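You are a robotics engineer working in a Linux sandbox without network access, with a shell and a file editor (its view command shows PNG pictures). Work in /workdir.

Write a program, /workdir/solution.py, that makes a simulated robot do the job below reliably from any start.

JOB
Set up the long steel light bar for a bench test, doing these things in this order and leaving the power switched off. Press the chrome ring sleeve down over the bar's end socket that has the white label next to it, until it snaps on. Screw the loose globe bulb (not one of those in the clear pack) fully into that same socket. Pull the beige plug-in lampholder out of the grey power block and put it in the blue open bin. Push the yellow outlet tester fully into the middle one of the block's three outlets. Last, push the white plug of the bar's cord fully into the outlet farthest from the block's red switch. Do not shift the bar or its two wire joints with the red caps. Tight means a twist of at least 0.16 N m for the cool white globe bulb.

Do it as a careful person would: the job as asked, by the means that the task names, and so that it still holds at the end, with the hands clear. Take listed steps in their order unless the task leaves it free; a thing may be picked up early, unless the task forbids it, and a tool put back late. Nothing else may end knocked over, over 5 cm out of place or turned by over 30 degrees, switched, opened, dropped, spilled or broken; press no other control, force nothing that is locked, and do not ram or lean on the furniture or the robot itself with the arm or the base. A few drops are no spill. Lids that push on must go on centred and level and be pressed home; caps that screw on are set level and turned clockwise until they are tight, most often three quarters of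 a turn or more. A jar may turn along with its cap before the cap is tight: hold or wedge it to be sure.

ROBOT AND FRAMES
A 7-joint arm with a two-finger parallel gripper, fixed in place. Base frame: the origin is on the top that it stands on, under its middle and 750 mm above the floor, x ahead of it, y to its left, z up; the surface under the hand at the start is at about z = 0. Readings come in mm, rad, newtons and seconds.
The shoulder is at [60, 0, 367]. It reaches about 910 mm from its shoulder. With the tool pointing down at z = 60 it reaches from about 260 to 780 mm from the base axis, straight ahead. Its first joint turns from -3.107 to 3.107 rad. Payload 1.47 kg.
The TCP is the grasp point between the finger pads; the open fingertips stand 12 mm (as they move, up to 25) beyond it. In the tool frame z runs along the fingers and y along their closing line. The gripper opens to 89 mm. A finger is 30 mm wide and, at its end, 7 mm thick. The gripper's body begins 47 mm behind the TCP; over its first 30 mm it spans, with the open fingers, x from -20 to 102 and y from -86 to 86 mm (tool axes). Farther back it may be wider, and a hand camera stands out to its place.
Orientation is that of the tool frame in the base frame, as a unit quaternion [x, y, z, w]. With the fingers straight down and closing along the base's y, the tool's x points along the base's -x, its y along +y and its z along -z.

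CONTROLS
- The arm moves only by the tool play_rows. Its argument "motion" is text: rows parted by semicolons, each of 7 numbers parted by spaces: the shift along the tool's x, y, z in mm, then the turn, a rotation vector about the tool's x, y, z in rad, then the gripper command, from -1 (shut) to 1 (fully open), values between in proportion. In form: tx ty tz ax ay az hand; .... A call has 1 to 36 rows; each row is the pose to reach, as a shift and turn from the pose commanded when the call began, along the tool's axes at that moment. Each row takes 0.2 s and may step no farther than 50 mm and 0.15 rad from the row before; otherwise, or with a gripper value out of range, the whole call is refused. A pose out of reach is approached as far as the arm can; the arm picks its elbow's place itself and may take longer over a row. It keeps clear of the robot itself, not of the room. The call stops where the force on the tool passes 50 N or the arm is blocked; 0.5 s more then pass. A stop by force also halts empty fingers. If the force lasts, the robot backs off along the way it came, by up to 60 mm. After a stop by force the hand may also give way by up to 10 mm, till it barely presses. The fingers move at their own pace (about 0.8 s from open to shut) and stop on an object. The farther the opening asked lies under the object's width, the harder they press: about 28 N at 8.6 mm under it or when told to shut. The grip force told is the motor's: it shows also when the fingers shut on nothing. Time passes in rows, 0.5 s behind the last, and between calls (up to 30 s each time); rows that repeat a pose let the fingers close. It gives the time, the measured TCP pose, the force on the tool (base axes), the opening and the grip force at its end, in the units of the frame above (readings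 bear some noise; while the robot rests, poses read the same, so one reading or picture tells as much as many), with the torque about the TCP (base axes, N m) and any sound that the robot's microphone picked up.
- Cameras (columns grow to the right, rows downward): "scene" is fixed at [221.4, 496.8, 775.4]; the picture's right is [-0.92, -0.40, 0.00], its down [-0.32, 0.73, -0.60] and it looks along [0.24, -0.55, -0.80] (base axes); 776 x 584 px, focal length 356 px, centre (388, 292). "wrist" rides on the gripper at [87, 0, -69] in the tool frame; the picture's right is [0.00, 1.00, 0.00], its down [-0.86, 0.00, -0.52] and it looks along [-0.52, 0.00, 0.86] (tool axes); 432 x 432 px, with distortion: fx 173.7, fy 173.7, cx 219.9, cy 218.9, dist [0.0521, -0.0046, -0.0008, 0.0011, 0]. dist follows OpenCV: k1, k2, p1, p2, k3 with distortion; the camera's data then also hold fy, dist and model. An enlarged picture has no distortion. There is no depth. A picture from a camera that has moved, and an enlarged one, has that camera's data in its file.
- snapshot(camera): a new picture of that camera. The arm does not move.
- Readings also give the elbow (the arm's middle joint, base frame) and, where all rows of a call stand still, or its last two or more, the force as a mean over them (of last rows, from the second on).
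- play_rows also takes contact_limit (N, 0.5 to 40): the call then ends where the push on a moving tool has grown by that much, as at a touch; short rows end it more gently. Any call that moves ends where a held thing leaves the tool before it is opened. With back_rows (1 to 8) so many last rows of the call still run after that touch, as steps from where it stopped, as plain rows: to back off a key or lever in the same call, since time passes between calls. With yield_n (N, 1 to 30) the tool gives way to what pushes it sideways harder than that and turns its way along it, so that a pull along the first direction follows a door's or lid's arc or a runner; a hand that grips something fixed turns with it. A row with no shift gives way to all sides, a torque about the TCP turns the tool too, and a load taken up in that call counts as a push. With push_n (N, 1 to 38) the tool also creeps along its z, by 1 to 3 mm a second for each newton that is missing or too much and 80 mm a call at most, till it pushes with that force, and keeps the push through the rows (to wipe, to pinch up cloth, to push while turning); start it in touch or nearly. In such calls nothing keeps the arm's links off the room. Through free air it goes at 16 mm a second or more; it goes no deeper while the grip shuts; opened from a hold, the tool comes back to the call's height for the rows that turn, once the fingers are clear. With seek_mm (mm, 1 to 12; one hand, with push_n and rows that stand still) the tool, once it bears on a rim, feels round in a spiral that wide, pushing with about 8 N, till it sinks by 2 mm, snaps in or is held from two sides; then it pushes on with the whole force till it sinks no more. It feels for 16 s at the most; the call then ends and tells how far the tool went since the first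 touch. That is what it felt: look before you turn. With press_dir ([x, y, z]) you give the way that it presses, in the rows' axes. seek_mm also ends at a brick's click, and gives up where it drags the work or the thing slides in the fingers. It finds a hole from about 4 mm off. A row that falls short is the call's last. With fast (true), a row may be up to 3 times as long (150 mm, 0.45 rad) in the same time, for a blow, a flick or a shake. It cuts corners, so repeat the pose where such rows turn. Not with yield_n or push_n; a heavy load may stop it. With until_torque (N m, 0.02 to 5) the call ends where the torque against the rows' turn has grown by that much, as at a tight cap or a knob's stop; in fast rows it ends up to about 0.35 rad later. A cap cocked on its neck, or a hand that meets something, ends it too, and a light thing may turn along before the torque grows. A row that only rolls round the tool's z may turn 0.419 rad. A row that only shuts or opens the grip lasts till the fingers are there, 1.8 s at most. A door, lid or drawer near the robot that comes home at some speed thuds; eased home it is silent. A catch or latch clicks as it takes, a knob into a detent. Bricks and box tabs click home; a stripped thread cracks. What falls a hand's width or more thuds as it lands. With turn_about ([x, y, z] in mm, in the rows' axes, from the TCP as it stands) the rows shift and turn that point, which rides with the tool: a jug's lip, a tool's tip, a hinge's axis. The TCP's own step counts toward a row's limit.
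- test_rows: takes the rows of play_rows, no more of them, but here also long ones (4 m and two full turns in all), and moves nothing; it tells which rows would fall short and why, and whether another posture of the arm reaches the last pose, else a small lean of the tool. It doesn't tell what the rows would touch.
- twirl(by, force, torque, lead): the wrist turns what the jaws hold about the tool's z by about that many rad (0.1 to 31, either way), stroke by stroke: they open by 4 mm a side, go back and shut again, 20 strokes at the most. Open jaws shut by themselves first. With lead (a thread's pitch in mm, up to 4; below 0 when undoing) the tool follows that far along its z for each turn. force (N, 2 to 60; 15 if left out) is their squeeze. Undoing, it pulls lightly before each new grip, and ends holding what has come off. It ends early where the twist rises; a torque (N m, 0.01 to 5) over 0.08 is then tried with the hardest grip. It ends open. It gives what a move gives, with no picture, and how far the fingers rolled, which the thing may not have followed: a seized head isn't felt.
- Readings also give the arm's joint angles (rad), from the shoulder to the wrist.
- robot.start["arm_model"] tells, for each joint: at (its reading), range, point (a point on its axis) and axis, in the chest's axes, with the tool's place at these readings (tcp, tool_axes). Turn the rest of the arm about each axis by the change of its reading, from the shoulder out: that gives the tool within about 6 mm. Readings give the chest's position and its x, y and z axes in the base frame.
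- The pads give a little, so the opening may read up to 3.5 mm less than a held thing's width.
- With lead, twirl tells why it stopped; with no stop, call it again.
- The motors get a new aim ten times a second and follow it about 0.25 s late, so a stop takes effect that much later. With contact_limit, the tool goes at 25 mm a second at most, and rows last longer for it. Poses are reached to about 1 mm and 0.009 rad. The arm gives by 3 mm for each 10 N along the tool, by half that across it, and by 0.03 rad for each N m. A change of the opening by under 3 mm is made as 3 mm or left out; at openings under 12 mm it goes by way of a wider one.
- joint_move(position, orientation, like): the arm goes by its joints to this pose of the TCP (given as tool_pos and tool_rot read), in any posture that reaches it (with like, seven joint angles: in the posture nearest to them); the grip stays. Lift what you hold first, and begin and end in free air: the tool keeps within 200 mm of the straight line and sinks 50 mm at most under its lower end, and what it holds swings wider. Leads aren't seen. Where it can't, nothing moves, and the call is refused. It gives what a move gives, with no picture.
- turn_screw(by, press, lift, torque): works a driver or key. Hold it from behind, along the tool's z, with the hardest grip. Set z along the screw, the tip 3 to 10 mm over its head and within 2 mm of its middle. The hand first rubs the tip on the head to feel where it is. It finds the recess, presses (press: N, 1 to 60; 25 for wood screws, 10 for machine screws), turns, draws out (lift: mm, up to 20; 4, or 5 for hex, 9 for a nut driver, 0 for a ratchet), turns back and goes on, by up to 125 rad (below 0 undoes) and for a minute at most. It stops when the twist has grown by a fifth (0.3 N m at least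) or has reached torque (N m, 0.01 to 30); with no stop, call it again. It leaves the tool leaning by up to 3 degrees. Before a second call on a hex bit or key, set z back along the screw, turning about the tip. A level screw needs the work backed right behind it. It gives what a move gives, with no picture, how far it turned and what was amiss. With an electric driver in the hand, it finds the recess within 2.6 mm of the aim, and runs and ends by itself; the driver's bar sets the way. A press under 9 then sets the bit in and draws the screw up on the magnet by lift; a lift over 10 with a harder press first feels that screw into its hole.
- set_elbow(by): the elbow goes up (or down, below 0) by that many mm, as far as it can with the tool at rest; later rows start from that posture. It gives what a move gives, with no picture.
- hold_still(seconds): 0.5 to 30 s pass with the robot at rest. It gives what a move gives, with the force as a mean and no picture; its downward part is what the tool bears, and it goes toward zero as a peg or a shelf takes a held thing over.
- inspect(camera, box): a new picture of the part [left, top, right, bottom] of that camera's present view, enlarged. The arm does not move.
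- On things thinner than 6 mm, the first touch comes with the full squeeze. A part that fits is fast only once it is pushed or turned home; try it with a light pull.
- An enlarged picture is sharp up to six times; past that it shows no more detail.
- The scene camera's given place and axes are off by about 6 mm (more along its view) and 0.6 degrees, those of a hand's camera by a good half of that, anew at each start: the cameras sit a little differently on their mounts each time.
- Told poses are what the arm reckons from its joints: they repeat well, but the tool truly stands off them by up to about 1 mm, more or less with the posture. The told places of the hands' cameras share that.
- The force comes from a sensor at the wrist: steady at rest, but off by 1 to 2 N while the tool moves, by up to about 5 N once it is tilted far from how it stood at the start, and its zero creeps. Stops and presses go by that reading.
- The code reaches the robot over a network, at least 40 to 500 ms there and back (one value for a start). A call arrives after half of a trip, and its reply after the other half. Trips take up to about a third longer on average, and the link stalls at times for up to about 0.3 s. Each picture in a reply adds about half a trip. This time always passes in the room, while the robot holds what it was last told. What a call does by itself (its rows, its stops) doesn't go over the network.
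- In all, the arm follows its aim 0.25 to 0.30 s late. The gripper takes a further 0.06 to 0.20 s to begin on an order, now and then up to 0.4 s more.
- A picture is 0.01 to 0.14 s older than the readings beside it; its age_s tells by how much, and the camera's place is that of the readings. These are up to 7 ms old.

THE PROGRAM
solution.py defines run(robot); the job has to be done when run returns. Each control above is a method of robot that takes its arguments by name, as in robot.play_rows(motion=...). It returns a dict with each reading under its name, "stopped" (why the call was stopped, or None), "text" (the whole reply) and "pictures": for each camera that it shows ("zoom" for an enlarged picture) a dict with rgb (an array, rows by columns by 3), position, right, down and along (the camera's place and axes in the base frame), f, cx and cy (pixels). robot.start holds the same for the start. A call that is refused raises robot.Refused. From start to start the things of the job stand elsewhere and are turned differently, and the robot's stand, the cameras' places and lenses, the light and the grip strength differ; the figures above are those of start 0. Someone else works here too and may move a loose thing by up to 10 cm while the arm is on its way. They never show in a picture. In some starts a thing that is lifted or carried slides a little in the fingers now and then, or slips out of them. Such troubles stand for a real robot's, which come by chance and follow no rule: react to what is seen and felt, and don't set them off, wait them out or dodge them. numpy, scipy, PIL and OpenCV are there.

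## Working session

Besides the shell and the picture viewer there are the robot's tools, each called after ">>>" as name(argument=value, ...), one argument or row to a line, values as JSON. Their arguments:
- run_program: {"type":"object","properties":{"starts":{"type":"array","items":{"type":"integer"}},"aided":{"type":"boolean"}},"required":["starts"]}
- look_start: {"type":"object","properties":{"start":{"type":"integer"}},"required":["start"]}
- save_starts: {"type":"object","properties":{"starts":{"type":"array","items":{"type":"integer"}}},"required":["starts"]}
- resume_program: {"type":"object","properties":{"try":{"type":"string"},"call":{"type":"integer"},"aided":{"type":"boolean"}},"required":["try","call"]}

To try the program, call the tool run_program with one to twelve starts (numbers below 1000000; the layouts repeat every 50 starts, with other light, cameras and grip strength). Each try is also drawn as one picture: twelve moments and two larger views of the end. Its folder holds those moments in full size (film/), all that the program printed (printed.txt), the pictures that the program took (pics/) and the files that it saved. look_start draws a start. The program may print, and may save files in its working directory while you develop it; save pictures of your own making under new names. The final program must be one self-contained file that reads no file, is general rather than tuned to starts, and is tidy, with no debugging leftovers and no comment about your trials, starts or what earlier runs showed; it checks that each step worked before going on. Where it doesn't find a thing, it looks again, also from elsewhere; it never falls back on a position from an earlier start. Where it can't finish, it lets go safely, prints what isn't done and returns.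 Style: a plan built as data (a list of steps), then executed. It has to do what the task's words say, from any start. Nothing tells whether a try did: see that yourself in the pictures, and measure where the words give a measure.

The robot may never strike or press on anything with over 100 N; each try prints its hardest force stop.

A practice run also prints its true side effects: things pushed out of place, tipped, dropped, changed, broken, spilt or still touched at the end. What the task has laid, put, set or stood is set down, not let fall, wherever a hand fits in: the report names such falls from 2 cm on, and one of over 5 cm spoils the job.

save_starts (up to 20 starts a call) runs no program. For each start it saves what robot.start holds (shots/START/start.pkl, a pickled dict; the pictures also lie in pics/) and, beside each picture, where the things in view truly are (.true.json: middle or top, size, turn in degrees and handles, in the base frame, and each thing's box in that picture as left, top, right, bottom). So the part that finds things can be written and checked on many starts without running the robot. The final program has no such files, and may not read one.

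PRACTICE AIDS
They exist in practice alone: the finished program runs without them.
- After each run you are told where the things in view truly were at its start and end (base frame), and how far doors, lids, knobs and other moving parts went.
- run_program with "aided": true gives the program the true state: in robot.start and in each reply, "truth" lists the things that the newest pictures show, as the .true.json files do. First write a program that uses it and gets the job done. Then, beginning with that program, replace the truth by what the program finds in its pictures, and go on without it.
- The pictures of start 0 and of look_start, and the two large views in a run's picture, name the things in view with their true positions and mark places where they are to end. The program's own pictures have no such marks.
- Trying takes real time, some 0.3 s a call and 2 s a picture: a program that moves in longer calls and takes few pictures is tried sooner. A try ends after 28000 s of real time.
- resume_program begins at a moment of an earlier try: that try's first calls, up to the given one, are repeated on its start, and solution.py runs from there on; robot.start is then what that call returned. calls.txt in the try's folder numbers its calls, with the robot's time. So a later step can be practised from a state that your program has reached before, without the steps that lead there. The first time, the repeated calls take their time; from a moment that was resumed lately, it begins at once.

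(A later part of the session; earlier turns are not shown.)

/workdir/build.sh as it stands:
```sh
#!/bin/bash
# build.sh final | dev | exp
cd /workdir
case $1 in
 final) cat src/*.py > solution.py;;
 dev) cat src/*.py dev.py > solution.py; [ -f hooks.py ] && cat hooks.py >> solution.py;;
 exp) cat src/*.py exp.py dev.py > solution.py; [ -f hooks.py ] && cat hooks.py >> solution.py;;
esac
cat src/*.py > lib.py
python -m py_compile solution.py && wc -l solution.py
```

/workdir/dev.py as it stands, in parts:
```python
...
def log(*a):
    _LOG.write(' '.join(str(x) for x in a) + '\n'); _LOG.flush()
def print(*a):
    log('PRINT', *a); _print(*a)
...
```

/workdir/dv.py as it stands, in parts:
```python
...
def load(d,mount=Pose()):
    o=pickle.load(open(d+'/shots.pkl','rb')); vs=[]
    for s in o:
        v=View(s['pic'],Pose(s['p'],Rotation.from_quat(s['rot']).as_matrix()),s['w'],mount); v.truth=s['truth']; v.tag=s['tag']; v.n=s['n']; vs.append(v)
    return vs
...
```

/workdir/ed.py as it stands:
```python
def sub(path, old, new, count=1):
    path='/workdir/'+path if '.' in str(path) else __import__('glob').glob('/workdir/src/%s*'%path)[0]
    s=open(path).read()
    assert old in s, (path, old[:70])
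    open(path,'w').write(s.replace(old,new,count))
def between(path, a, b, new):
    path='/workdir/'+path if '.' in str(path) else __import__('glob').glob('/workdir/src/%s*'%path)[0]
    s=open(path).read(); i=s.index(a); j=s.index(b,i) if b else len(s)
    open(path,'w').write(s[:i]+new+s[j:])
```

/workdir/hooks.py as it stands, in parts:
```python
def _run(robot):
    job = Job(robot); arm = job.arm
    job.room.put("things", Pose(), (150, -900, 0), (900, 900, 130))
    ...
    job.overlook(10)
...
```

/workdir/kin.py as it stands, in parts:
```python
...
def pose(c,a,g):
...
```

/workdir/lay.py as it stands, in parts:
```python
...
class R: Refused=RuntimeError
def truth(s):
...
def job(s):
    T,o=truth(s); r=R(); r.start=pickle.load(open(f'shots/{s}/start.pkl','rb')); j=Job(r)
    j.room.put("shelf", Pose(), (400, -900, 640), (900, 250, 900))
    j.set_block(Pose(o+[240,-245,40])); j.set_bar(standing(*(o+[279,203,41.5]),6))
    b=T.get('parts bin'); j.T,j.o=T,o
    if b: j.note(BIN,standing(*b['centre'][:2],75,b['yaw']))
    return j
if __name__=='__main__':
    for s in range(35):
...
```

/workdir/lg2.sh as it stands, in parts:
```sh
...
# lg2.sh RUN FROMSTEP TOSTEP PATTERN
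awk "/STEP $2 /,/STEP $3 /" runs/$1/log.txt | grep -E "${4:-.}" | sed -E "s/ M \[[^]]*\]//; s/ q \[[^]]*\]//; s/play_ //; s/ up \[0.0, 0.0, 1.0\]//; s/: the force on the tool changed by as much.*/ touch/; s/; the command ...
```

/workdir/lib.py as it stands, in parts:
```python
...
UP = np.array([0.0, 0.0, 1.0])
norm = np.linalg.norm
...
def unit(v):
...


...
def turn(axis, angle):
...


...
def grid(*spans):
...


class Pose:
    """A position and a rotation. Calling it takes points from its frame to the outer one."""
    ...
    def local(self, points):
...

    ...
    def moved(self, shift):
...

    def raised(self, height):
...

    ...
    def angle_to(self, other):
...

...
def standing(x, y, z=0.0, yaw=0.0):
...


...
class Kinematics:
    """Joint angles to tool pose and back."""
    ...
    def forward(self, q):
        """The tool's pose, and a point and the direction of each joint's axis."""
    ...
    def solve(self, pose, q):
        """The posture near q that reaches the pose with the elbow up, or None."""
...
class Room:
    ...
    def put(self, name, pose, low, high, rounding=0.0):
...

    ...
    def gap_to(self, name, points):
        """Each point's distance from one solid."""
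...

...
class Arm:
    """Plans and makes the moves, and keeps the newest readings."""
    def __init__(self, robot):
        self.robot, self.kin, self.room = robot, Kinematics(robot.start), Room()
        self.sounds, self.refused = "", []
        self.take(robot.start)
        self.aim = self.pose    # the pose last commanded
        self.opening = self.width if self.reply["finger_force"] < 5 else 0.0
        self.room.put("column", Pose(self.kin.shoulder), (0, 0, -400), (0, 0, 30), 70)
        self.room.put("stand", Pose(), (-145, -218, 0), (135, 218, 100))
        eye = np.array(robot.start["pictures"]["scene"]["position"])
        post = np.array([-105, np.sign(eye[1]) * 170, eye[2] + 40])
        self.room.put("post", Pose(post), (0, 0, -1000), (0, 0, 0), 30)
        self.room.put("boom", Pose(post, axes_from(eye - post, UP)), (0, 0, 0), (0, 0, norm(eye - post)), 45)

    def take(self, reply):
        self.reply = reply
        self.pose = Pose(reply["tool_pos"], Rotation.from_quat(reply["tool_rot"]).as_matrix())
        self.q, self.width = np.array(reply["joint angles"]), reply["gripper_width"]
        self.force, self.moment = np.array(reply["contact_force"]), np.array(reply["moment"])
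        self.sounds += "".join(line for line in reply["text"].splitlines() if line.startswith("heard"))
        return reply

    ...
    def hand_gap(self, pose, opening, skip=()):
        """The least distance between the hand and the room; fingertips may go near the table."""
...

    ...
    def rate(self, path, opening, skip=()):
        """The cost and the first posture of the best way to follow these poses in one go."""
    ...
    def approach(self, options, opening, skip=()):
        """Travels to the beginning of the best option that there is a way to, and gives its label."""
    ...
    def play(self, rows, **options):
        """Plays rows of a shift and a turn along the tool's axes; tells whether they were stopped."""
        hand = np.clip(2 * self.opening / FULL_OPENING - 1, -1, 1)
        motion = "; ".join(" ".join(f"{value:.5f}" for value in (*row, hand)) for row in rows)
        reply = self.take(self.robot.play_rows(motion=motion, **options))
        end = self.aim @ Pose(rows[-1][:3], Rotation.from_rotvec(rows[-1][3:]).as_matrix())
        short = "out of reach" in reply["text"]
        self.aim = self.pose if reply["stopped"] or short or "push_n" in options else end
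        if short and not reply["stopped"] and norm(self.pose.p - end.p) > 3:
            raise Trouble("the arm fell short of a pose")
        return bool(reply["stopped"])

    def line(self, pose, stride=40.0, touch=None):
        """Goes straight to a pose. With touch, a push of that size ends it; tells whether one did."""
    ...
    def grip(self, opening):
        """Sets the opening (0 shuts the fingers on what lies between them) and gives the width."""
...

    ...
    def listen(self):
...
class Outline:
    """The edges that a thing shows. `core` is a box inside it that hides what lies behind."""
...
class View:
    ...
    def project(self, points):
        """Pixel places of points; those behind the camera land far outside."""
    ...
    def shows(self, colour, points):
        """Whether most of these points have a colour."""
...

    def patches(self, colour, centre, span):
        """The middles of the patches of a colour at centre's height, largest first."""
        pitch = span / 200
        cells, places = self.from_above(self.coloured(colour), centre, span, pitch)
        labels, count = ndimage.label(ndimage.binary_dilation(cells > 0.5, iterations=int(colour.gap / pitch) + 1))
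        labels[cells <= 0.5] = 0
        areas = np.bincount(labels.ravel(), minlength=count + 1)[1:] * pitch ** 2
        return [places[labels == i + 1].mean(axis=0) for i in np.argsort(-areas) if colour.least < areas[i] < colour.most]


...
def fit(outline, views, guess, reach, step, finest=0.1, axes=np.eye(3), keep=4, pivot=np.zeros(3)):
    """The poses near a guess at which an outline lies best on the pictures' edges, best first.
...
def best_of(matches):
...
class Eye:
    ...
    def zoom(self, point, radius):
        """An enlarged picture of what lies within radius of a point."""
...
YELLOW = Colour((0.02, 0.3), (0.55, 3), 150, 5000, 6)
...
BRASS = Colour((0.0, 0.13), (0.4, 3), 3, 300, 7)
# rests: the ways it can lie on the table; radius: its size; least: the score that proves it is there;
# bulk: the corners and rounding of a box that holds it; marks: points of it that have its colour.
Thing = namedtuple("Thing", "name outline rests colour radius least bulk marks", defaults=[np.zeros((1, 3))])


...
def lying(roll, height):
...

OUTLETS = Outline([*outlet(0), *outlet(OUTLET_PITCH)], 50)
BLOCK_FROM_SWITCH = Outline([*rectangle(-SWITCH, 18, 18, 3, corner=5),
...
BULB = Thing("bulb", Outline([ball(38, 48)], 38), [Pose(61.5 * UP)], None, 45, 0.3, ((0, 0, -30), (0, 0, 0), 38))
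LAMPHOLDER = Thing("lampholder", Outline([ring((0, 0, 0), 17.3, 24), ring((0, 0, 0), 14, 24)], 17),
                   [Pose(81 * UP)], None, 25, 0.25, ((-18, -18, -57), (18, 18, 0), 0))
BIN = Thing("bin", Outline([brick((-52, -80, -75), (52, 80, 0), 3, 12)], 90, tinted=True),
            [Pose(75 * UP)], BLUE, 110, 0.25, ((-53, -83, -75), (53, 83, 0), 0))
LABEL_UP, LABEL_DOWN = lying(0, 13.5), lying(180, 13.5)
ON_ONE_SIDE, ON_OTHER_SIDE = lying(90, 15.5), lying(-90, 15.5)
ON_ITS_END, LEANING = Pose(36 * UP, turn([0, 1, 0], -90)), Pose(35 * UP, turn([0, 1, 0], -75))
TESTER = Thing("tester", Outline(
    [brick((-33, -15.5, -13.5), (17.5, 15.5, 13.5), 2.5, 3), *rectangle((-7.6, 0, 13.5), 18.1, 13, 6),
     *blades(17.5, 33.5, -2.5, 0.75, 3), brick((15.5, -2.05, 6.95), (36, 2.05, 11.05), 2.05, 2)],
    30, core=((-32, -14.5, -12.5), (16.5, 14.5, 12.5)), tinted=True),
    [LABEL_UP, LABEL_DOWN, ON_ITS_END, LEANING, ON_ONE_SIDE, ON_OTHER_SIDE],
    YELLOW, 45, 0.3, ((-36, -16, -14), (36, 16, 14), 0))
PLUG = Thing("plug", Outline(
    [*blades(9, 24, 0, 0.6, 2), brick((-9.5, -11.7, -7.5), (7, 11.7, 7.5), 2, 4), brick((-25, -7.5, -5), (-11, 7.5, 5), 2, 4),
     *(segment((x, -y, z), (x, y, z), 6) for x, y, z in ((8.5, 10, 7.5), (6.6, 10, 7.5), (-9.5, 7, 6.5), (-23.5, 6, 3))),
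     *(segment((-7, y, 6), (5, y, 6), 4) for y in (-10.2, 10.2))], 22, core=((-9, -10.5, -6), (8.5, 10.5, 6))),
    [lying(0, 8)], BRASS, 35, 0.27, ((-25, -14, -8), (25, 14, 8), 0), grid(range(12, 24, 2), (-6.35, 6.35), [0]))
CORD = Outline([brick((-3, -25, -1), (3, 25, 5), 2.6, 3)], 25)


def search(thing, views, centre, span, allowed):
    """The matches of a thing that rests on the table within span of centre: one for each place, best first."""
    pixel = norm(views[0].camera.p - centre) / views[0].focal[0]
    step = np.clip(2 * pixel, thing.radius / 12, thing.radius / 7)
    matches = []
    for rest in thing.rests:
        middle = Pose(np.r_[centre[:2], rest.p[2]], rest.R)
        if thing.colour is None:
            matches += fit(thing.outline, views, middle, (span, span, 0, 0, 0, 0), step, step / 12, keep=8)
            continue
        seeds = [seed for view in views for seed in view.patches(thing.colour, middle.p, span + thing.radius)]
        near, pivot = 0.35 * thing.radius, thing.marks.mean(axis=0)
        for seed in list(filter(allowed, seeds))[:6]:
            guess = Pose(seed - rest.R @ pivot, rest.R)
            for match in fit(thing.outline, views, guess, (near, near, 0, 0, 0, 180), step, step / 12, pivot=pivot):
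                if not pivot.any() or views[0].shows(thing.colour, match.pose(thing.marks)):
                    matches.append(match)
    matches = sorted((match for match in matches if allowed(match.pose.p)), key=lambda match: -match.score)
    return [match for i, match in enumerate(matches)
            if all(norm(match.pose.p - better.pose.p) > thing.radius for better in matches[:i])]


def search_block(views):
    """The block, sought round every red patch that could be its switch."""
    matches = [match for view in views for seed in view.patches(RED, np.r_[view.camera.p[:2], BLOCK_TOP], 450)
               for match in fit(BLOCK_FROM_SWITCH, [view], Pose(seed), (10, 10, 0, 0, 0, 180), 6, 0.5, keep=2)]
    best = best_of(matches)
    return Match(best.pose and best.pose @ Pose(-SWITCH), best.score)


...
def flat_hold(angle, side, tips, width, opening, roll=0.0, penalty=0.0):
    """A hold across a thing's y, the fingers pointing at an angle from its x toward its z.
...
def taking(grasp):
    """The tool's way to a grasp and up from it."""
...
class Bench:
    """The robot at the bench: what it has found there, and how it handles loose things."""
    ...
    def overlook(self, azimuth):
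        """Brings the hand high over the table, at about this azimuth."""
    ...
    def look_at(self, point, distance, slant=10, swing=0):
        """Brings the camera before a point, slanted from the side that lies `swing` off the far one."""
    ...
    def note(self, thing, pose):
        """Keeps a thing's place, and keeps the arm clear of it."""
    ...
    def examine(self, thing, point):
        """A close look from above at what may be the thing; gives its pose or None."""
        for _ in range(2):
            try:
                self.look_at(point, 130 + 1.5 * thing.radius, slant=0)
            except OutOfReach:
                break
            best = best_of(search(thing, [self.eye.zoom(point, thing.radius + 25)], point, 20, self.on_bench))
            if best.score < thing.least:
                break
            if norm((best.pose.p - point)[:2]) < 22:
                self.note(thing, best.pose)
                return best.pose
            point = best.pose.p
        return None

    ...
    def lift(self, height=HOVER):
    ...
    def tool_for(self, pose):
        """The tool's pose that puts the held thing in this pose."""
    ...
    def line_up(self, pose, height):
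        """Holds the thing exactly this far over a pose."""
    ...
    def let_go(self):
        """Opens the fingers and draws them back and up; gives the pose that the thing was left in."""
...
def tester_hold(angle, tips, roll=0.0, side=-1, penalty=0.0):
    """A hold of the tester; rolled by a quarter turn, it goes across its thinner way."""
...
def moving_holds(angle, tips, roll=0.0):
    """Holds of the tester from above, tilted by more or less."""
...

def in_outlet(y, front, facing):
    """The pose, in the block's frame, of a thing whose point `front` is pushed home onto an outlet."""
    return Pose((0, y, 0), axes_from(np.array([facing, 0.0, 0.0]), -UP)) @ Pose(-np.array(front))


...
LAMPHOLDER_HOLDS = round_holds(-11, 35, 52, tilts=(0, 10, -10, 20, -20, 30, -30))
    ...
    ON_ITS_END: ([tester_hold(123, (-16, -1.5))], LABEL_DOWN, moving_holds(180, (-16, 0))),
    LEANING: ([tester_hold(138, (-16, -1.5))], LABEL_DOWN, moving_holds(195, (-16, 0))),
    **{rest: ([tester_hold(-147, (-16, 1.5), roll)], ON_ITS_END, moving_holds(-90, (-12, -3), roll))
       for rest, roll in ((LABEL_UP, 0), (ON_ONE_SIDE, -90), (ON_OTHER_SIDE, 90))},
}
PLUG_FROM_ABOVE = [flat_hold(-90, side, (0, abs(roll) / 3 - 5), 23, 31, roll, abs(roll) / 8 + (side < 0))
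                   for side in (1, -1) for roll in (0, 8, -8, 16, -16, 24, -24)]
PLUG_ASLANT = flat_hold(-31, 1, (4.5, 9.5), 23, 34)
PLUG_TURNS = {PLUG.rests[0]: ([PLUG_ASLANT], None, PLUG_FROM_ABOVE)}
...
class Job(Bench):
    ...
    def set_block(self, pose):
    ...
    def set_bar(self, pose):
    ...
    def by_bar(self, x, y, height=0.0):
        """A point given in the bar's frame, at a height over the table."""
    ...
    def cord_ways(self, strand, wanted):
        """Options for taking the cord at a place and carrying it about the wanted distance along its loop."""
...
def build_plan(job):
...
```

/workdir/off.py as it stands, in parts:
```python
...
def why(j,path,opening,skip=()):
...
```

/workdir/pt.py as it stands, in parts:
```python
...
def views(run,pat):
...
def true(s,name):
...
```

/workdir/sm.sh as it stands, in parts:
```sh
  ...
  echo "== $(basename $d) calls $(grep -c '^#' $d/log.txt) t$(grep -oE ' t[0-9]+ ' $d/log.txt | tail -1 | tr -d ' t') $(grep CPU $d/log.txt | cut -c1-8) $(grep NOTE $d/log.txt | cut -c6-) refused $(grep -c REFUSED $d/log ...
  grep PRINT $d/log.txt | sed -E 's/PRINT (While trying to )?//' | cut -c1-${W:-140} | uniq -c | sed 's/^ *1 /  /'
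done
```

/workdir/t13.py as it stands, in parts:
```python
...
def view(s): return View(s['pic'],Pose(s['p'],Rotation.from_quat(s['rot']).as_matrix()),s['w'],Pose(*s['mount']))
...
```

View /workdir/v/s.png

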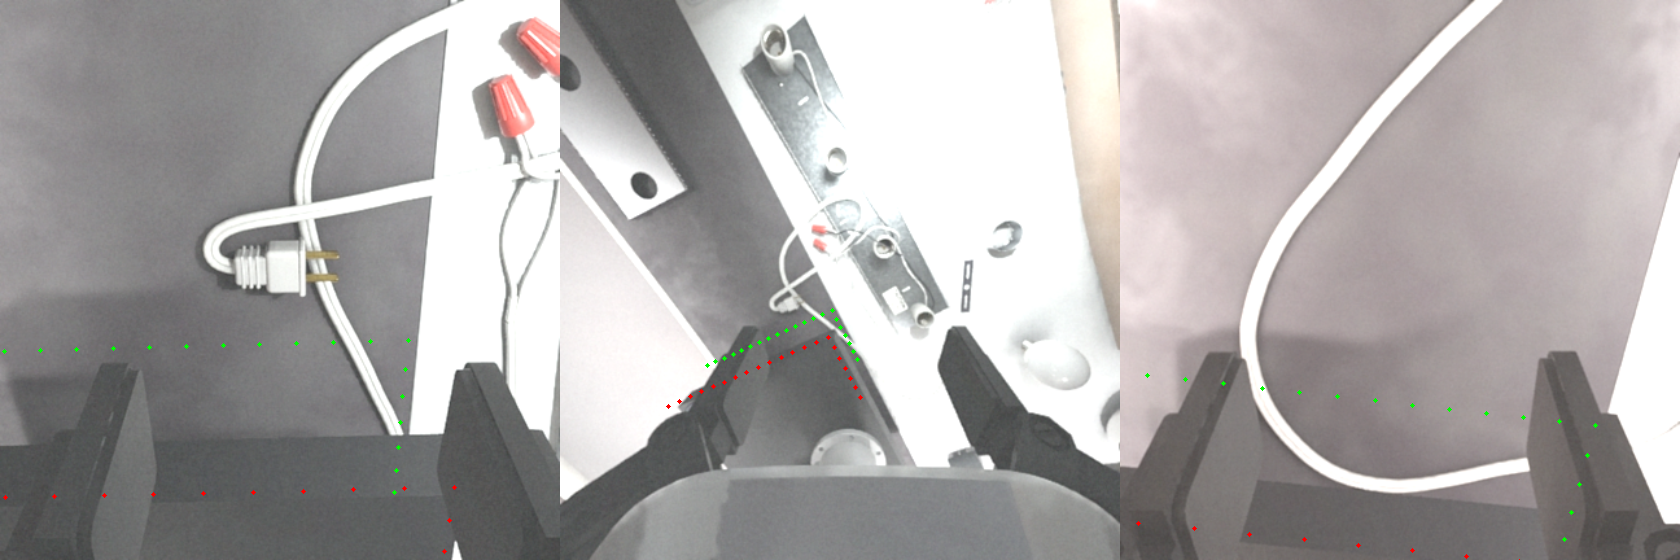

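```bash
cd /workdir && cat > /tmp/e3.py <<'EOF'
import sys; sys.path.insert(0,'/workdir')
from ed import *
between(2,'''        eye = np.array(robot.start["pictures"]["scene"]''','''    def take(self''','''        for side, y in ("left", 170), ("right", -170):
            self.room.put(f"{side} post", Pose((-105, y, 0)), (0, 0, 0), (0, 0, 950), 30)

''')
sub(2,'< 695:','< 680:')
sub(3,'''    def patches(self''','''    def warmth(self, points):
        """The median of log(green / blue) at these points."""
        logs = cv2.remap(self.logs(0.7), self.project(points[None]).astype(np.float32), None, cv2.INTER_LINEAR)[0]
        return np.median(logs[:, 1] - logs[:, 2])

    def patches(self''')
sub(4,'''# bulk: the corners and rounding of a box that holds it; marks: points of it that have its colour.
Thing = namedtuple("Thing", "name outline rests colour radius least bulk marks", defaults=[np.zeros((1, 3))])
''','''# bulk: the corners and rounding of a box that holds it; spot: the middle of its coloured part;
# check: tells whether a view's colours bear out a pose.
Thing = namedtuple("Thing", "name outline rests colour radius least bulk spot check",
                   defaults=[np.zeros(3), lambda view, pose: True])
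''')
sub(4,'''OUTLETS = Outline(''','''def label_fits(view, pose):
    """Whether the tester's broad side that faces the camera is label or yellow as the pose has it."""
    for side in 1, -1:
        points = pose(grid((-20, -8, 4), (-8, 0, 8), [13.5 * side]))
        if unit(view.camera.p - points[4]) @ pose.R[:, 2] * side > 0.25:
            return (view.warmth(points) > 0.17) == (side < 0)
    return True


def prongs_fit(view, pose):
    return view.shows(BRASS, pose(grid(range(12, 24, 2), (-6.35, 6.35), [0])))


OUTLETS = Outline(''')
sub(4,'''ON_ITS_END, LEANING = Pose(36 * UP, turn([0, 1, 0], -90)), Pose(35 * UP, turn([0, 1, 0], -75))''',
'''ON_ITS_END, LEANING_BACK, LEANING_OVER = (Pose(36 * UP, turn([0, 1, 0], -pitch)) for pitch in (90, 75, 105))''')
sub(4,'''ON_ITS_END, LEANING, ON_ONE_SIDE, ON_OTHER_SIDE],
    YELLOW, 45, 0.3, ((-36, -16, -14), (36, 16, 14), 0))''','''ON_ITS_END, LEANING_BACK, LEANING_OVER, ON_ONE_SIDE, ON_OTHER_SIDE],
    YELLOW, 45, 0.3, ((-36, -16, -14), (36, 16, 14), 0), check=label_fits)''')
sub(4,'''grid(range(12, 24, 2), (-6.35, 6.35), [0]))
CORD''','''np.array([17.0, 0, 0]), prongs_fit)
CORD''')
between(4,'''def search(thing''','''def search_block''','''def search(thing, views, centre, span, allowed, last=None):
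    """The matches of a thing that rests on the table within span of centre: one for each place, best first.

    Of matches that are about as good, one that is turned like the pose `last` goes first.
    """
    pixel = norm(views[0].camera.p - centre) / views[0].focal[0]
    step = np.clip(2 * pixel, thing.radius / 12, thing.radius / 7)
    matches = []
    for rest in thing.rests:
        middle = Pose(np.r_[centre[:2], rest.p[2]], rest.R)
        if thing.colour is None:
            matches += fit(thing.outline, views, middle, (span, span, 0, 0, 0, 0), step, step / 12, keep=8)
            continue
        seeds = [seed for view in views for seed in view.patches(thing.colour, middle.p, span + thing.radius)]
        reach = (0.35 * thing.radius, 0.35 * thing.radius, 0, 0, 0, 180)
        for seed in list(filter(allowed, seeds))[:6]:
            guess = Pose(seed - rest.R @ thing.spot, rest.R)
            matches += fit(thing.outline, views, guess, reach, step, step / 12, pivot=thing.spot)
    matches = [match for match in matches if allowed(match.pose.p) and thing.check(views[0], match.pose)]
    matches.sort(key=lambda match: -match.score * (1.2 if last and match.pose.angle_to(last) < 30 else 1))
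    return [match for i, match in enumerate(matches)
            if all(norm(match.pose.p - better.pose.p) > thing.radius for better in matches[:i])]


''')
sub(5,'''            best = best_of(search(thing, [self.eye.zoom(point, thing.radius + 25)], point, 20, self.on_bench))
            if best.score < thing.least:
                break
''','''            view = self.eye.zoom(point, thing.radius + 25)
            matches = search(thing, [view], point, 20, self.on_bench, self.places.get(thing.name))
            if not matches or (best := matches[0]).score < thing.least:
                break
''')
sub(5,'''        self.note(thing, best.pose)
        return best.pose

    def stands_in''','''        if thing is TESTER and not label_fits(view, best.pose):
            self.note(thing, best.pose @ lying(180, 0))
            return None
        self.note(thing, best.pose)
        return best.pose

    def stands_in''')
sub(6,'''    LEANING: ([tester_hold(138, (-16, -1.5))], LABEL_DOWN, moving_holds(195, (-16, 0))),
''','''    LEANING_BACK: ([tester_hold(133, (-14, -1.5))], LABEL_DOWN, moving_holds(195, (-16, 0))),
    LEANING_OVER: ([tester_hold(118, (-16, -1.5))], LABEL_DOWN, moving_holds(165, (-16, 0))),
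''')
between(6,'PLUG_FROM_ABOVE = ','PLUG_ASLANT','''PLUG_FROM_ABOVE = [plug_hold(side, roll) for side in (1, -1) for roll in (0, 6, -6, 12, -12, 17, -17)]
''')
sub(6,'''def in_outlet(''','''def plug_hold(side, roll):
    """A hold of the plug from above. Where it leans, the lower finger keeps close to the plug, off the cord."""
    hold = flat_hold(-90, side, (0, abs(roll) / 7 - 5), 23, 31, roll, abs(roll) / 8 + (side < 0))
    return hold._replace(pose=hold.pose.moved((0, roll / 5, 0)))


def in_outlet(''')
EOF
python /tmp/e3.py; rm hooks.py; ./build.sh dev; python - <<'EOF'
from lay import *
j=job(7); a=j.arm; p=standing(71,270,8,-1)
for h in PLUG_FROM_ABOVE[:7]:
    g=p@h.pose; print(g.p,g.R[:,2].round(2),'tips',g([0,0,24.6]),'gap %.1f'%a.hand_gap(g,31),a.rate(taking(g),31)[0])
EOF
```

```text
1883 solution.py
[ 71.  270.   27.9] [ 0. -0. -1.] tips [ 71.  270.    3.3] gap -12.2 inf
[ 71.  269.   28.7] [ 0.   0.1 -1. ] tips [ 71.  271.6   4.2] gap -18.2 inf
[ 71.  271.   28.7] [-0.  -0.1 -1. ] tips [ 71.  268.4   4.2] gap -5.5 inf
[ 71.  267.9  29.2] [ 0.   0.2 -1. ] tips [ 71.1 273.    5.1] gap -23.6 inf
[ 71.  272.1  29.2] [-0.  -0.2 -1. ] tips [ 70.9 267.    5.1] gap 2.0 inf
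[ 70.9 266.9  29.4] [ 0.   0.3 -1. ] tips [ 71.1 274.1   5.9] gap -27.5 inf
[ 71.1 273.1  29.4] [-0.  -0.3 -1. ] tips [ 70.9 265.9   5.9] gap 8.7 1.4973351342393606
```

```bash
cd /workdir && sed -i 's/for roll in (0, 6, -6, 12, -12, 17, -17)\]/for roll in (0, 7, -7, 14, -14, 19, -19)]/' src/6_job.py && ./build.sh dev && cat > fake.py <<'EOF'
# dry run of the planning with a kinematic robot and perfect sight
import sys,time,traceback,lib
from lay import *
from lib import *
class Fake:
    class Refused(Exception): pass
    def __init__(s,start):
        s.start=start; s.kin=Kinematics(start); s.q=np.array(start['joint angles']); s.pose=s.kin.forward(s.q)[0]; s.w=88.9; s.n=0; s.job=None; s.top=0
    def reply(s,stopped=None,text=''):
        s.n+=1
        if s.job and s.job.load is PLUG: s.top=max(s.top,s.pose.p[2])
        return {'tool_pos':s.pose.p.copy(),'tool_rot':Rotation.from_matrix(s.pose.R).as_quat(),'joint angles':s.q.copy(),'gripper_width':s.w,'contact_force':np.zeros(3),'moment':np.zeros(3),'text':text,'stopped':stopped,'finger_force':0}
    def joint_move(s,position,orientation,like):
        s.pose=Pose(position,Rotation.from_quat(orientation).as_matrix()); s.q=np.array(like); return s.reply()
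    def play_rows(s,motion,**o):
        base=s.job.arm.aim
        for row in motion.split(';'):
            r=np.array(row.split(),float); p=base@Pose(r[:3],Rotation.from_rotvec(r[3:6]).as_matrix())
            q=s.kin.solve(p,s.q)
            if q is None: return s.reply(text='out of reach')
            s.q,s.pose=q,p
        w=(r[6]+1)/2*88.9; j=s.job
        s.w=max(w,j.hold.width) if j.hold and w<j.hold.width and (j.load or j.closing) else w
        return s.reply()
class Dry(Job):
    closing=False
    def __init__(s,robot):
        super().__init__(robot); robot.job=s; s.true={}; s.picks=0
    def find(s,thing,near):
        p=s.true[thing.name]; s.look_at(p.p,130+1.5*thing.radius,slant=0); s.note(thing,p); return p
    def track(s,thing,pose): return pose
    def follow_slide(s): pass
    def find_socket(s): s.look_at(s.bar.p,190)
    def stands_in(s,*a): return False
    def pick(s,*a):
        s.closing=True
        try: super().pick(*a); s.picks+=1
        finally: s.closing=False
    def touch_down(s,pose,force=0,beyond=0): s.arm.line(s.tool_for(pose)); return 0
    def set_down(s,pose):
        t=s.load; super().set_down(pose); s.true[t.name]=s.places[t.name]
        if t is PLUG: s.true[t.name]=Pose(pose.p,turn(UP,pose.yaw+s.spring))
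    def sink_into(s,seat,play): s.touch_down(seat); s.arm.sounds='snap'
    def start_in_outlet(s,ins):
        seat=s.block@ins.seat; s.line_up(seat,ins.prongs+6); s.touch_down(seat.raised(8)); s.let_go(); s.arm.listen()
    def loop_end(s):
        s.look_at(s.by_bar(-145,320),280,slant=0); return 0
    def pay_out(s,far):
        s.loop_end(); s.look_at(s.by_bar(-245,115),280,slant=0)
        S=[(-182,92,35),(-194,117,30),(-203,142,22),(-208,167,14),(-202,192,-16)] if far==350 else [(-321,62,15),(-325,88,-8),(-316,113,-17),(-302,138,-29),(-282,163,-34),(-260,189,-36)]
        o=[w for x,y,yaw in S if s.room.gap_to('stand',s.by_bar(x,y))>25 for w in s.cord_ways(standing(*s.by_bar(x,y),yaw),200)]
        g,way=s.arm.approach(o,36); s.arm.grip(36)
        for p in [g,*way,way[-1].raised(100)]: s.arm.line(p)
    def pull_lampholder(s): s.pick(LAMPHOLDER,LAMPHOLDER_HOLDS); s.lift(80); s.pulled=True
    def tighten_bulb(s): s.note(BULB,Pose(s.bar.p+36*UP)); s.room.put(BULB.name,Pose(s.bar.p+36*UP),*BULB.bulk[:2],46)
def press(s,most): s.sounds='snap'
lib.Arm.press=press
_line=lib.Arm.line
lib.Arm.line=lambda s,pose,stride=40,touch=None: _line(s,pose,40) or stride==2
def make(s):
    T,o=truth(s); start=pickle.load(open(f'shots/{s}/start.pkl','rb')); j=Dry(Fake(start))
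    j.room.put("shelf", Pose(), (400, -900, 640), (900, 250, 900))
    j.set_block(Pose(o+[240,-245,40])); j.set_bar(standing(*(o+[279,203,41.5]),6)); j.o=o; j.spring=0
    b=T.get('parts bin') or dict(centre=o+[466,-420,0],yaw=180)
    j.true=dict(bin=standing(*b['centre'][:2],75,b['yaw']),sleeve=Pose(o+[447,277,22]),bulb=Pose(o+[440,50,61.5]),tester=standing(*(o+[328,-91,13.5]),163),plug=standing(*(o+[71,320,8]),-1))
    for t in BIN,BULB,TESTER: j.note(t,j.true[t.name])
    j.overlook(0); return j
def dry(s,steps=range(3,14),prep=None):
    j=make(s); out=[]; t0=time.time()
    if prep: prep(j)
    plan=build_plan(j)
    for i in steps:
        t=time.time(); n=j.picks
        if i==10: j.spring=-15
        try: plan[i].action(); out.append('%d:%s%s'%(i,'p%d'%(j.picks-n) if i in (7,12) else '',' %ds'%(time.time()-t) if time.time()-t>12 else ''))
        except Trouble as e:
            out.append('FAIL %d %s %s'%(i,e,[f.name for f in traceback.extract_tb(e.__traceback__)][1:5])); break
    return '%s %s top%d %s'%(s,j.o[:2].astype(int).tolist(),j.arm.robot.top,' '.join(x for x in out if not x.endswith(':')))
if __name__=='__main__':
    from multiprocessing import Pool
    with Pool() as P:
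        for r in P.imap(dry,[int(a) for a in sys.argv[1:]] or range(35)): print(r,flush=True)
EOF
nproc; export OMP_NUM_THREADS=1 OPENBLAS_NUM_THREADS=1; time python fake.py
```

```text
1883 solution.py
2
0 [0, 0] top110 7:p4 12:p1
1 [0, 0] top122 7:p4 12:p1
2 [0, 400] top62 7:p3 FAIL 10 there is no way to reach it ['draw_cord', 'fetch', 'pick', 'pick']
3 [0, 0] top122 7:p4 12:p1
4 [0, 400] top62 7:p3 FAIL 10 there is no way to reach it ['draw_cord', 'fetch', 'pick', 'pick']
5 [0, 0] top122 7:p4 12:p1
6 [0, 50] top122 7:p4 12:p1
7 [0, -50] top110 7:p4 12:p1
8 [0, 50] top122 7:p4 12:p1
9 [-50, 50] top122 7:p4 12:p1
10 [0, 50] top122 7:p4 12:p1
11 [0, 50] top122 7:p4 12:p1
12 [0, 400] top62 7:p3 FAIL 10 there is no way to reach it ['draw_cord', 'fetch', 'pick', 'pick']
13 [0, 0] top122 7:p4 12:p1
14 [0, 50] top122 7:p4 12:p1
15 [0, 0] top122 7:p4 12:p1
16 [-50, 0] top122 7:p4 12:p1
17 [0, 400] top62 7:p3 FAIL 10 there is no way to reach it ['draw_cord', 'fetch', 'pick', 'pick']
18 [0, 50] top122 7:p4 12:p1
19 [0, 0] top122 7:p4 12:p1
20 [0, 0] top122 7:p4 12:p1
21 [0, 0] top110 7:p4 12:p1
22 [0, 0] top110 7:p4 12:p1
23 [0, 50] top122 7:p4 12:p1
24 [-50, 50] top122 7:p4 12:p1
25 [0, 0] top122 7:p4 12:p1
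26 [-50, 0] top122 7:p4 12:p1
27 [0, 50] top122 7:p4 12:p1
28 [0, 0] top122 7:p4 12:p1
29 [0, 0] top122 7:p4 12:p1
30 [0, 50] top122 7:p4 12:p1
31 [0, -50] top110 7:p4 12:p1
32 [0, 0] top122 7:p4 12:p1
33 [0, 0] top58 7:p5 FAIL 12 the plug could not be taken in the right hold ['plug_in', 'make_ready']
34 [0, 50] top122 7:p4 12:p1
real	2m34.924s
user	5m2.443s
sys	0m0.132s
```

```bash
cd /workdir && cat > /tmp/e4.py <<'EOF'
import sys; sys.path.insert(0,'/workdir')
from ed import *
between(6,'def plug_hold(','def in_outlet','''def plug_hold(side, pitch, roll):
    """A hold of the plug from above. Where it leans aside, the lower finger keeps close to the plug, off the cord."""
    height = abs(roll) / 7 + abs(pitch) / 4 - 5
    hold = flat_hold(pitch - 90, side, (0, height), 23, 31, roll, abs(roll) / 8 + abs(pitch) / 15 + (side < 0))
    return hold._replace(pose=hold.pose.moved((0, roll / 5, 0)))


''')
between(6,'PLUG_FROM_ABOVE = ','PLUG_ASLANT','''PLUG_FROM_ABOVE = [plug_hold(*choice)
                   for choice in grid((1, -1), (0, 12, -12, 24, -24), (0, 7, -7, 14, -14, 19, -19))]
''')
EOF
python /tmp/e4.py; ./build.sh dev; cat > t16.py <<'EOF'
from fake import *
import fake
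_pick=Bench.pick
def pk(s,thing,holds,*a):
    try: _pick(s,thing,holds,*a); print('  pick',thing.name,s.floor.local(s.places[thing.name].p),round(s.places[thing.name].yaw),len(holds))
    except OutOfReach as e:
        print('  no',thing.name,s.floor.local(s.places[thing.name].p),round(s.places[thing.name].yaw),len(holds),e)
        if thing is PLUG and not hasattr(s,'shown'):
            s.shown=1; import off; off.why(s,taking(s.places[thing.name]@holds[0].pose),34,['plug'])
        raise
Bench.pick=pk
print(dry(int(sys.argv[1]),range(7,13)))
EOF
export OMP_NUM_THREADS=1 OPENBLAS_NUM_THREADS=1; python t16.py 33 | head -26; python t16.py 2
```

```text
1885 solution.py
  no tester [ 88.  154.   13.5] 163 1 there is no way to reach it
  pick tester [ 88.  154.   13.5] 163 30
  no tester [190.  530.   13.5] 120 1 there is no way to reach it
  pick tester [190.  530.   13.5] 120 30
  pick tester [190.  530.   13.5] 150 1
  pick tester [190. 530.  36.] -120 1
  pick tester [190.  530.   13.5] 60 1
33 [0, 0] top0 FAIL 7 there is no way to reach it ['plug_in', 'carry', 'approach', 'choose']
  pick tester [ 88.  154.   13.5] 163 1
  pick tester [120. 190.  36.] 150 1
  pick tester [120.  190.   13.5] -30 1
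2 [0, 400] top0 FAIL 7 there is no way to reach it ['plug_in', 'carry', 'approach', 'choose']
```

```bash
cd /workdir && sed -i 's/range(7,13)/range(3,13)/' t16.py; export OMP_NUM_THREADS=1 OPENBLAS_NUM_THREADS=1; python t16.py 33 | cut -c1-200 | head -28; python t16.py 2 | cut -c1-200 | tail -8
```

```text
  pick sleeve [207. 522.  22.] 0 72
  pick bulb [200.  295.   61.5] 0 18
  pick lampholder [  0. -50.  81.] 0 126
  no tester [ 88.  154.   13.5] 163 1 there is no way to reach it
  pick tester [ 88.  154.   13.5] 163 30
  pick tester [180.  300.   13.5] 90 1
  pick tester [110. 270.  36.] 60 1
  no tester [190.  530.   13.5] -60 1 there is no way to reach it
  pick tester [190.  530.   13.5] -60 30
  pick tester [180.  300.   13.5] -90 1
  pick plug [-169.  565.    8.] -1 70
  pick plug [195.6 536.9   8. ] 64 70
  no plug [200. 400.   8.] 75 1 there is no way to reach it
[424.54  97.3  116.1 ] wrist 350 bin 59 [([-0.3, 0.4, 0.0, 2.5, 1.5, 1.0, -2.9], 131), ([1.9, -1.2, -2.2, 2.1, -3.0, -0.5, 1.1], 84)]
[424.54  97.3   56.1 ] wrist 376 bin 24 [([-0.3, 0.6, 0.1, 2.5, 1.5, 1.0, -3.0], 119), ([1.9, -1.4, -2.3, 2.0, -3.0, -0.5, 1.0], 17)]
[435.63 138.69  30.35] wrist 389 bin 22 [([2.0, -1.5, -2.3, 2.0, -3.0, -0.4, 1.0], -9), ([-0.2, 1.1, -0.1, 2.2, -1.5, -1.1, -0.2], -18)]
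[435.63 138.69 100.35] wrist 356 bin 76 [([-0.1, 0.4, 0.0, 2.5, 1.6, 1.0, -2.9], 141), ([2.0, -1.3, -2.2, 2.1, -3.0, -0.4, 1.1], 70)]
  pick plug [200. 400.   8.] 75 70
  no plug [200. 400.   8.] 75 1 there is no way to reach it
  pick plug [200. 400.   8.] 75 70
  no plug [200. 400.   8.] 75 1 there is no way to reach it
  pick plug [200. 400.   8.] 75 70
  no plug [200. 400.   8.] 75 1 there is no way to reach it
  pick plug [200. 400.   8.] 75 70
  no plug [200. 400.   8.] 75 1 there is no way to reach it
  pick plug [200. 400.   8.] 75 70
  no plug [200. 400.   8.] 75 1 there is no way to reach it
  pick plug [200. 400.   8.] 75 70
  pick lampholder [  0. -50.  81.] 0 126
  pick tester [ 88.  154.   13.5] 163 1
  pick tester [110. 270.  36.] -30 1
  pick tester [110.  270.   13.5] 150 1
  pick plug [-169.  565.    8.] -1 70
  pick plug [195.9 534.6   8. ] 64 70
  pick plug [230. 340.   8.] 75 1
2 [0, 400] top223 7:p3 12:p1
```

```bash
cd /workdir && grep -h "no longer where" runs/*/log.txt | sort | uniq -c; for f in runs/*/log.txt; do grep -H "SLID" $f | sed -E 's/runs\/([^/]*)\/log.txt: *HELD (\w+).*SLID/\1 \2/' | awk '{gsub(/[\[\]]/," "); d=sqrt($3*$3+$4*$4+$5*$5); if (d>3.5) printf "%s:%s:%.0f ", $1,$2,d}'; done; echo; grep -l "no longer where" runs/*/log.txt | tr '\n' ' '; echo; for s in 3 33; do grep -B2 -E "PRINT.*(slipped|slots)" runs/066_start$s/log.txt | sed -E 's/ F \[.* w / w /; s/ q \[[^]]*\]//' | cut -c1-200; done
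```

```text
     13 PRINT Looking again: the tester is no longer where it was.
      1 PRINT While trying to move the lampholder from the block to the bin: the lampholder is no longer where it was.
      2 PRINT the tester is no longer where it was
runs/053_start0/log.txt::SLID:4 runs/053_start2/log.txt::SLID:5 056_start16:plug:5 056_start9:plug:8 058_start1:plug:6 058_start4:plug:6 058_start5:tester:13 058_start6:plug:7 058_start8:plug:5 066_start33:tester:4 
runs/050_start0/log.txt runs/051_start0/log.txt runs/052_start2/log.txt runs/054_start9/log.txt runs/056_start9/log.txt runs/058_start5/log.txt runs/058_start7/log.txt runs/058_start8/log.txt runs/066_start16/log.txt 
#196 joint plug_in>make_ready>lay>lay>carry>approach>travel t315 [401.7  16.  195.5] w 31.9 
#197 joint plug_in>make_ready>lay>lay>carry>approach>travel t317 [382.9  -8.1 283.5] w 0.0 ['heard: thud', 'stopped: the held thing left the tool; the commanded pose is now the measured one']
PRINT While trying to push the tester into the middle outlet: the tester slipped out of the fingers.
#188 play_ plug_in>make_ready>pick>grip t327 [419.1  58.7  28.8] w 32.1 
#189 play_ plug_in>make_ready>lift>line t329 [418.9  58.2  98.8] w 0.0 ['stopped in row 4: the held thing left the tool; the commanded pose is now the measured one']
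PRINT While trying to push the tester into the middle outlet: the tester slipped out of the fingers.
--
   SEE TESTER 0.64 [ 230.8 -245.6   80.2] yaw 1 up [-1.0, -0.0, -0.04] TRUE [([232.0, -245.0, 81.0], -90.0, 0)]
   HELD tester world error of new held [ 0.1 -0.3 -0.2] tilt 0 
PRINT While trying to push the tester into the middle outlet: the tester did not find the slots.
--
#372 play_ recover>lay>lay>set_down>line t691 [470.1 119.9  52. ] w 0.0 ["stopped in row 3: the force on the tool changed by as much as was asked; the commanded pose now lies on the row's line, as far
#373 play_ recover>lay>lay>set_down>touch_down>line t692 [470.  119.9  52. ] w 0.0 ["stopped in row 3: the force on the tool changed by as much as was asked; the commanded pose now lies on the row's l
PRINT While clearing up: the tester slipped out of the fingers.
```

```bash
cd /workdir && awk '/^#31[5-9] /,/^#374 /' runs/066_start33/log.txt | sed -E "s/ M \[[^]]*\]//; s/ q \[[^]]*\]//; s/play_ //; s/plug_in>//; s/start_in_outlet>/sio>/; s/: the force on the tool changed by as much.*/ touch/; s/; the commanded pose.*//; s/  +/ /g" | cut -c1-175; for s in 3 9 10 7 2; do echo $s $(grep is_caught runs/066_start$s/log.txt | grep -oE "F \[[^]]*\]" | awk '{gsub(/[\[\]]/," "); printf "%s ", $3}'); done
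```

```text
#315 joint make_ready>pick>approach>travel t567 [420.2 123.6 161.1] F [-0.5 -1.1 -0.2] w 52.8 
#316 joint make_ready>pick>approach>travel t568 [420.5 124.4 111.4] F [-0.5 -0.6 -0.5] w 52.8 
#317 make_ready>pick>grip t570 [420.5 124.5 111.4] F [-0.6 -0.8 -0.3] w 52.8 
#318 pic 51 make_ready>pick>track>zoom
 SEE TESTER 0.78 [419.8 54.6 13.5] yaw -90 up [0.0, 0.0, -1.0] TRUE [([420.0, 56.0, 14.0], -180.0, 90)]
#319 make_ready>pick>line t571 [419.9 123.5 50.5] F [-0.6 -0.8 -0.2] w 52.8 
#320 pic 52 make_ready>pick>track>zoom
 SEE TESTER 0.81 [419.5 54.7 13.5] yaw -90 up [0.0, 0.0, -1.0] TRUE [([420.0, 56.0, 14.0], -180.0, 90)]
#321 make_ready>pick>settle>line t573 [419.7 123.5 51. ] F [-0.6 -0.9 0. ] w 52.8 
#322 make_ready>pick>line t576 [419.2 79.6 27.2] F [-0.4 -0.7 0. ] w 52.8 
#323 make_ready>pick>grip t578 [419.2 79.9 27.3] F [-0.5 -0.7 0. ] w 32.1 
#324 make_ready>lift>line t579 [418.6 79.5 97. ] F [-0.7 -1.1 -0.6] w 32.1 
#325 joint carry>approach>travel t581 [390.9 24.8 129.4] F [-0.7 -0.7 -0.7] w 32.1 
#326 joint carry>approach>travel t582 [362.9 -29. 148.6] F [-0.7 -0.7 -0.4] w 32.1 
#327 joint carry>approach>travel t584 [335.1 -83.2 160.8] F [-0.6 -0.8 -0.8] w 32.1 
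#328 joint carry>approach>travel t586 [ 307.5 -137.7 170.5] F [-0.8 -0.8 -0.5] w 32.1 
#329 joint carry>approach>travel t588 [ 279.6 -191.5 174.8] F [-0.5 -0.7 -0.4] w 32.1 
#330 joint carry>approach>travel t589 [ 251.3 -246. 165.5] F [-0.6 -0.7 -0.5] w 32.1 
#331 sio>line_up>line t592 [ 251.1 -245.3 117.2] F [-0.6 -0.7 -0.7] w 32.1 
#332 pic 53 sio>line_up>follow_slide>zoom
 SEE TESTER 0.60 [ 236. -246.2 92.2] yaw -71 up [-1.0, 0.0, -0.0] TRUE [([237.0, -245.0, 93.0], -90.0, 0)]
 SEE TESTER 0.62 [ 235.9 -246.1 92. ] yaw -3 up [-1.0, 0.0, -0.04] TRUE [([237.0, -245.0, 93.0], -90.0, 0)]
 HELD tester world error of new held [-0.3 0.4 -0.4] tilt 0 
#333 sio>line_up>line t595 [ 251.3 -245.6 107.2] F [-0.6 -0.6 -0.4] w 32.1 
#334 sio>touch_down>line t598 [ 251.1 -245.2 99.8] F [-0.2 -0.3 0.4] w 32.1 ["stopped in row 6 touch
#335 start_in_outlet t615 [ 252.3 -244.4 88.8] F [-0.1 -1. 0.2] w 32.1 ['the tool went since the first touch: [0.6, 1.0, -11.0]', 'stopped in row 3: it sank and bears again, o
#336 sio>press>nudge t616 [ 252.3 -244.5 88.8] F [-0.9 -0.2 3.4] w 32.1 
#337 sio>press>nudge t618 [ 252.6 -244.6 88.7] F [-2. 1. 9.2] w 32.1 
#338 sio>press>nudge t618 [ 252.6 -244.5 88.6] F [-2.4 0.2 11.9] w 32.1 
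#339 sio>press>nudge t620 [ 252.5 -244.6 88.3] F [-1.3 1.1 13.2] w 32.1 
#340 sio>add_load>nudge t621 [ 252.4 -244.6 88.3] F [-0.9 0. 3.2] w 32.1 
#341 sio>is_caught>nudge t622 [ 252.3 -244.4 88.3] F [-1.8 -2.9 2.7] w 32.1 
#342 sio>is_caught>nudge t623 [ 252.2 -244.8 88.3] F [0. 2.1 3.5] w 32.1 
#343 sio>is_caught>nudge t624 [ 252.3 -244.7 88.3] F [-0.8 0.1 3.1] w 32.1 
#344 sio>line t625 [ 250.9 -245.3 107.4] F [-0.7 -0.8 -0.6] w 32.1 
#345 pic 54 sio>follow_slide>zoom
 SEE TESTER 0.62 [ 235.7 -246. 82.6] yaw -103 up [-1.0, 0.01, 0.0] TRUE [([236.0, -245.0, 83.0], -90.0, 0)]
 SEE TESTER 0.63 [ 235.7 -246. 82.5] yaw -14 up [-1.0, 0.01, -0.02] TRUE [([236.0, -245.0, 83.0], -90.0, 0)]
 HELD tester world error of new held [-1.1 0.5 -0.7] tilt 0 
#346 sio>slide_over>settle>line t629 [ 254.8 -245.6 106.8] F [-0.7 -0.4 -0.4] w 32.1 
#347 sio>touch_down>line t631 [ 255.1 -245.6 99.7] F [-0.3 -0.2 0.5] w 32.1 ["stopped in row 6 touch
#348 start_in_outlet t642 [ 251.3 -244.1 88.8] F [ 0. -1.6 0.5] w 32.1 ['the tool went since the first touch: [-4.2, 1.7, -10.6]', 'stopped in row 3: it sank and bears again, 
#349 sio>press>nudge t643 [ 251.4 -244.2 88.8] F [-0.6 -1. 3.3] w 32.1 
#350 sio>press>nudge t644 [ 251.6 -244.3 88.7] F [-1.3 0.1 9.3] w 32.1 
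#351 sio>press>nudge t645 [ 251.7 -244.2 88.5] F [-1.6 -0.8 11. ] w 32.1 
#352 sio>press>nudge t646 [ 251.6 -244.2 88.4] F [-0.6 0. 11.4] w 32.1 
#353 sio>press>nudge t647 [ 251.5 -244.2 87.9] F [-0.6 -0.8 13.5] w 32.1 
#354 sio>add_load>nudge t648 [ 251.4 -244.3 87.9] F [-0.9 -0.8 3.6] w 32.1 
#355 sio>is_caught>nudge t649 [ 251.4 -244.2 87.9] F [-0.6 -2.5 2.8] w 32.1 
#356 sio>is_caught>nudge t650 [ 251.4 -244.5 87.9] F [-0.1 1.8 4. ] w 32.1 
#357 sio>is_caught>nudge t651 [ 251.4 -244.5 87.9] F [-0.8 -0.4 3.6] w 32.1 
#358 sio>line t653 [ 255.2 -245.6 107.8] F [-0.8 -0.7 -0.4] w 32.1 
#359 pic 55 sio>follow_slide>zoom
 SEE TESTER 0.62 [ 240.5 -246.6 82.8] yaw -111 up [-1.0, 0.0, 0.0] TRUE [([241.0, -246.0, 84.0], -90.0, 0)]
 SEE TESTER 0.64 [ 240.5 -246.6 82.7] yaw -8 up [-1.0, 0.0, -0.02] TRUE [([241.0, -246.0, 84.0], -90.0, 0)]
 HELD tester world error of new held [-0.4 -0.3 -0.1] tilt 0 
#360 sio>slide_over>settle>line t656 [ 247.1 -244.9 108.5] F [-0.7 -1. -0.5] w 32.1 
#361 sio>touch_down>line t658 [ 247.5 -245.5 99.4] F [-0.6 -0.5 0.6] w 32.1 ["stopped in row 7 touch
#362 start_in_outlet t672 [ 250.7 -254.8 99.5] F [0.4 0.3 5.8] w 32.1 ['the tool went since the first touch: [2.9, -8.9, 0.1]']
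#363 sio>line t674 [ 245.7 -244.7 105. ] F [-0.4 -1.1 -0.3] w 32.1 
#364 pic 56 sio>follow_slide>zoom
 SEE TESTER 0.63 [ 230.7 -245.6 80.3] yaw 37 up [-1.0, -0.0, -0.0] TRUE [([232.0, -245.0, 81.0], -90.0, 0)]
 SEE TESTER 0.64 [ 230.8 -245.6 80.2] yaw 1 up [-1.0, -0.0, -0.04] TRUE [([232.0, -245.0, 81.0], -90.0, 0)]
 HELD tester world error of new held [ 0.1 -0.3 -0.2] tilt 0 
PRINT While trying to push the tester into the middle outlet: the tester did not find the slots.
#365 recover>line t678 [ 244.7 -243.8 133.4] F [-0.5 -0.6 -0.5] w 32.1 
#366 joint recover>lay>lay>carry>approach>travel t680 [ 281.9 -182.8 169.1] F [-0.7 -0.7 -0.5] w 32.1 
#367 joint recover>lay>lay>carry>approach>travel t681 [ 319.3 -121.9 176.9] F [-0.6 -1.2 -0.3] w 32.1 
#368 joint recover>lay>lay>carry>approach>travel t683 [357.2 -62.1 175. ] F [-0.6 -1. -0.5] w 32.1 
#369 joint recover>lay>lay>carry>approach>travel t685 [394.1 -1. 164.4] F [-0.5 -0.8 -0.4] w 32.1 
#370 joint recover>lay>lay>carry>approach>travel t686 [432. 59. 145.] F [-0.5 -0.7 -0.4] w 32.1 
#371 joint recover>lay>lay>carry>approach>travel t688 [469.7 119.6 97. ] F [-0.7 -0.9 -0.4] w 32.1 
#372 recover>lay>lay>set_down>line t691 [470.1 119.9 52. ] F [-0.4 -0.3 3.2] w 0.0 ["stopped in row 3 touch
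#373 recover>lay>lay>set_down>touch_down>line t692 [470. 119.9 52. ] F [-0.4 -0.6 1.3] w 0.0 ["stopped in row 3 touch
PRINT While clearing up: the tester slipped out of the fingers.
#374 make_ready>find>examine>look_at>grip t694 [469.5 119.5 52.3] F [-0.5 -0.5 0.2] w 60.1 
3 -3.2 1.4 0.6 -1.6 1.5 0.1 -2.9 3.3 0.8
9 -3.3 1.9 -0.3
10 -2.6 0.9 -0.6 -2.5 2.9 -0.2 -5.1 1.8 -2.1
7 -2.6 2.8 0.8
2 -5.8 0.8 -1.1
```

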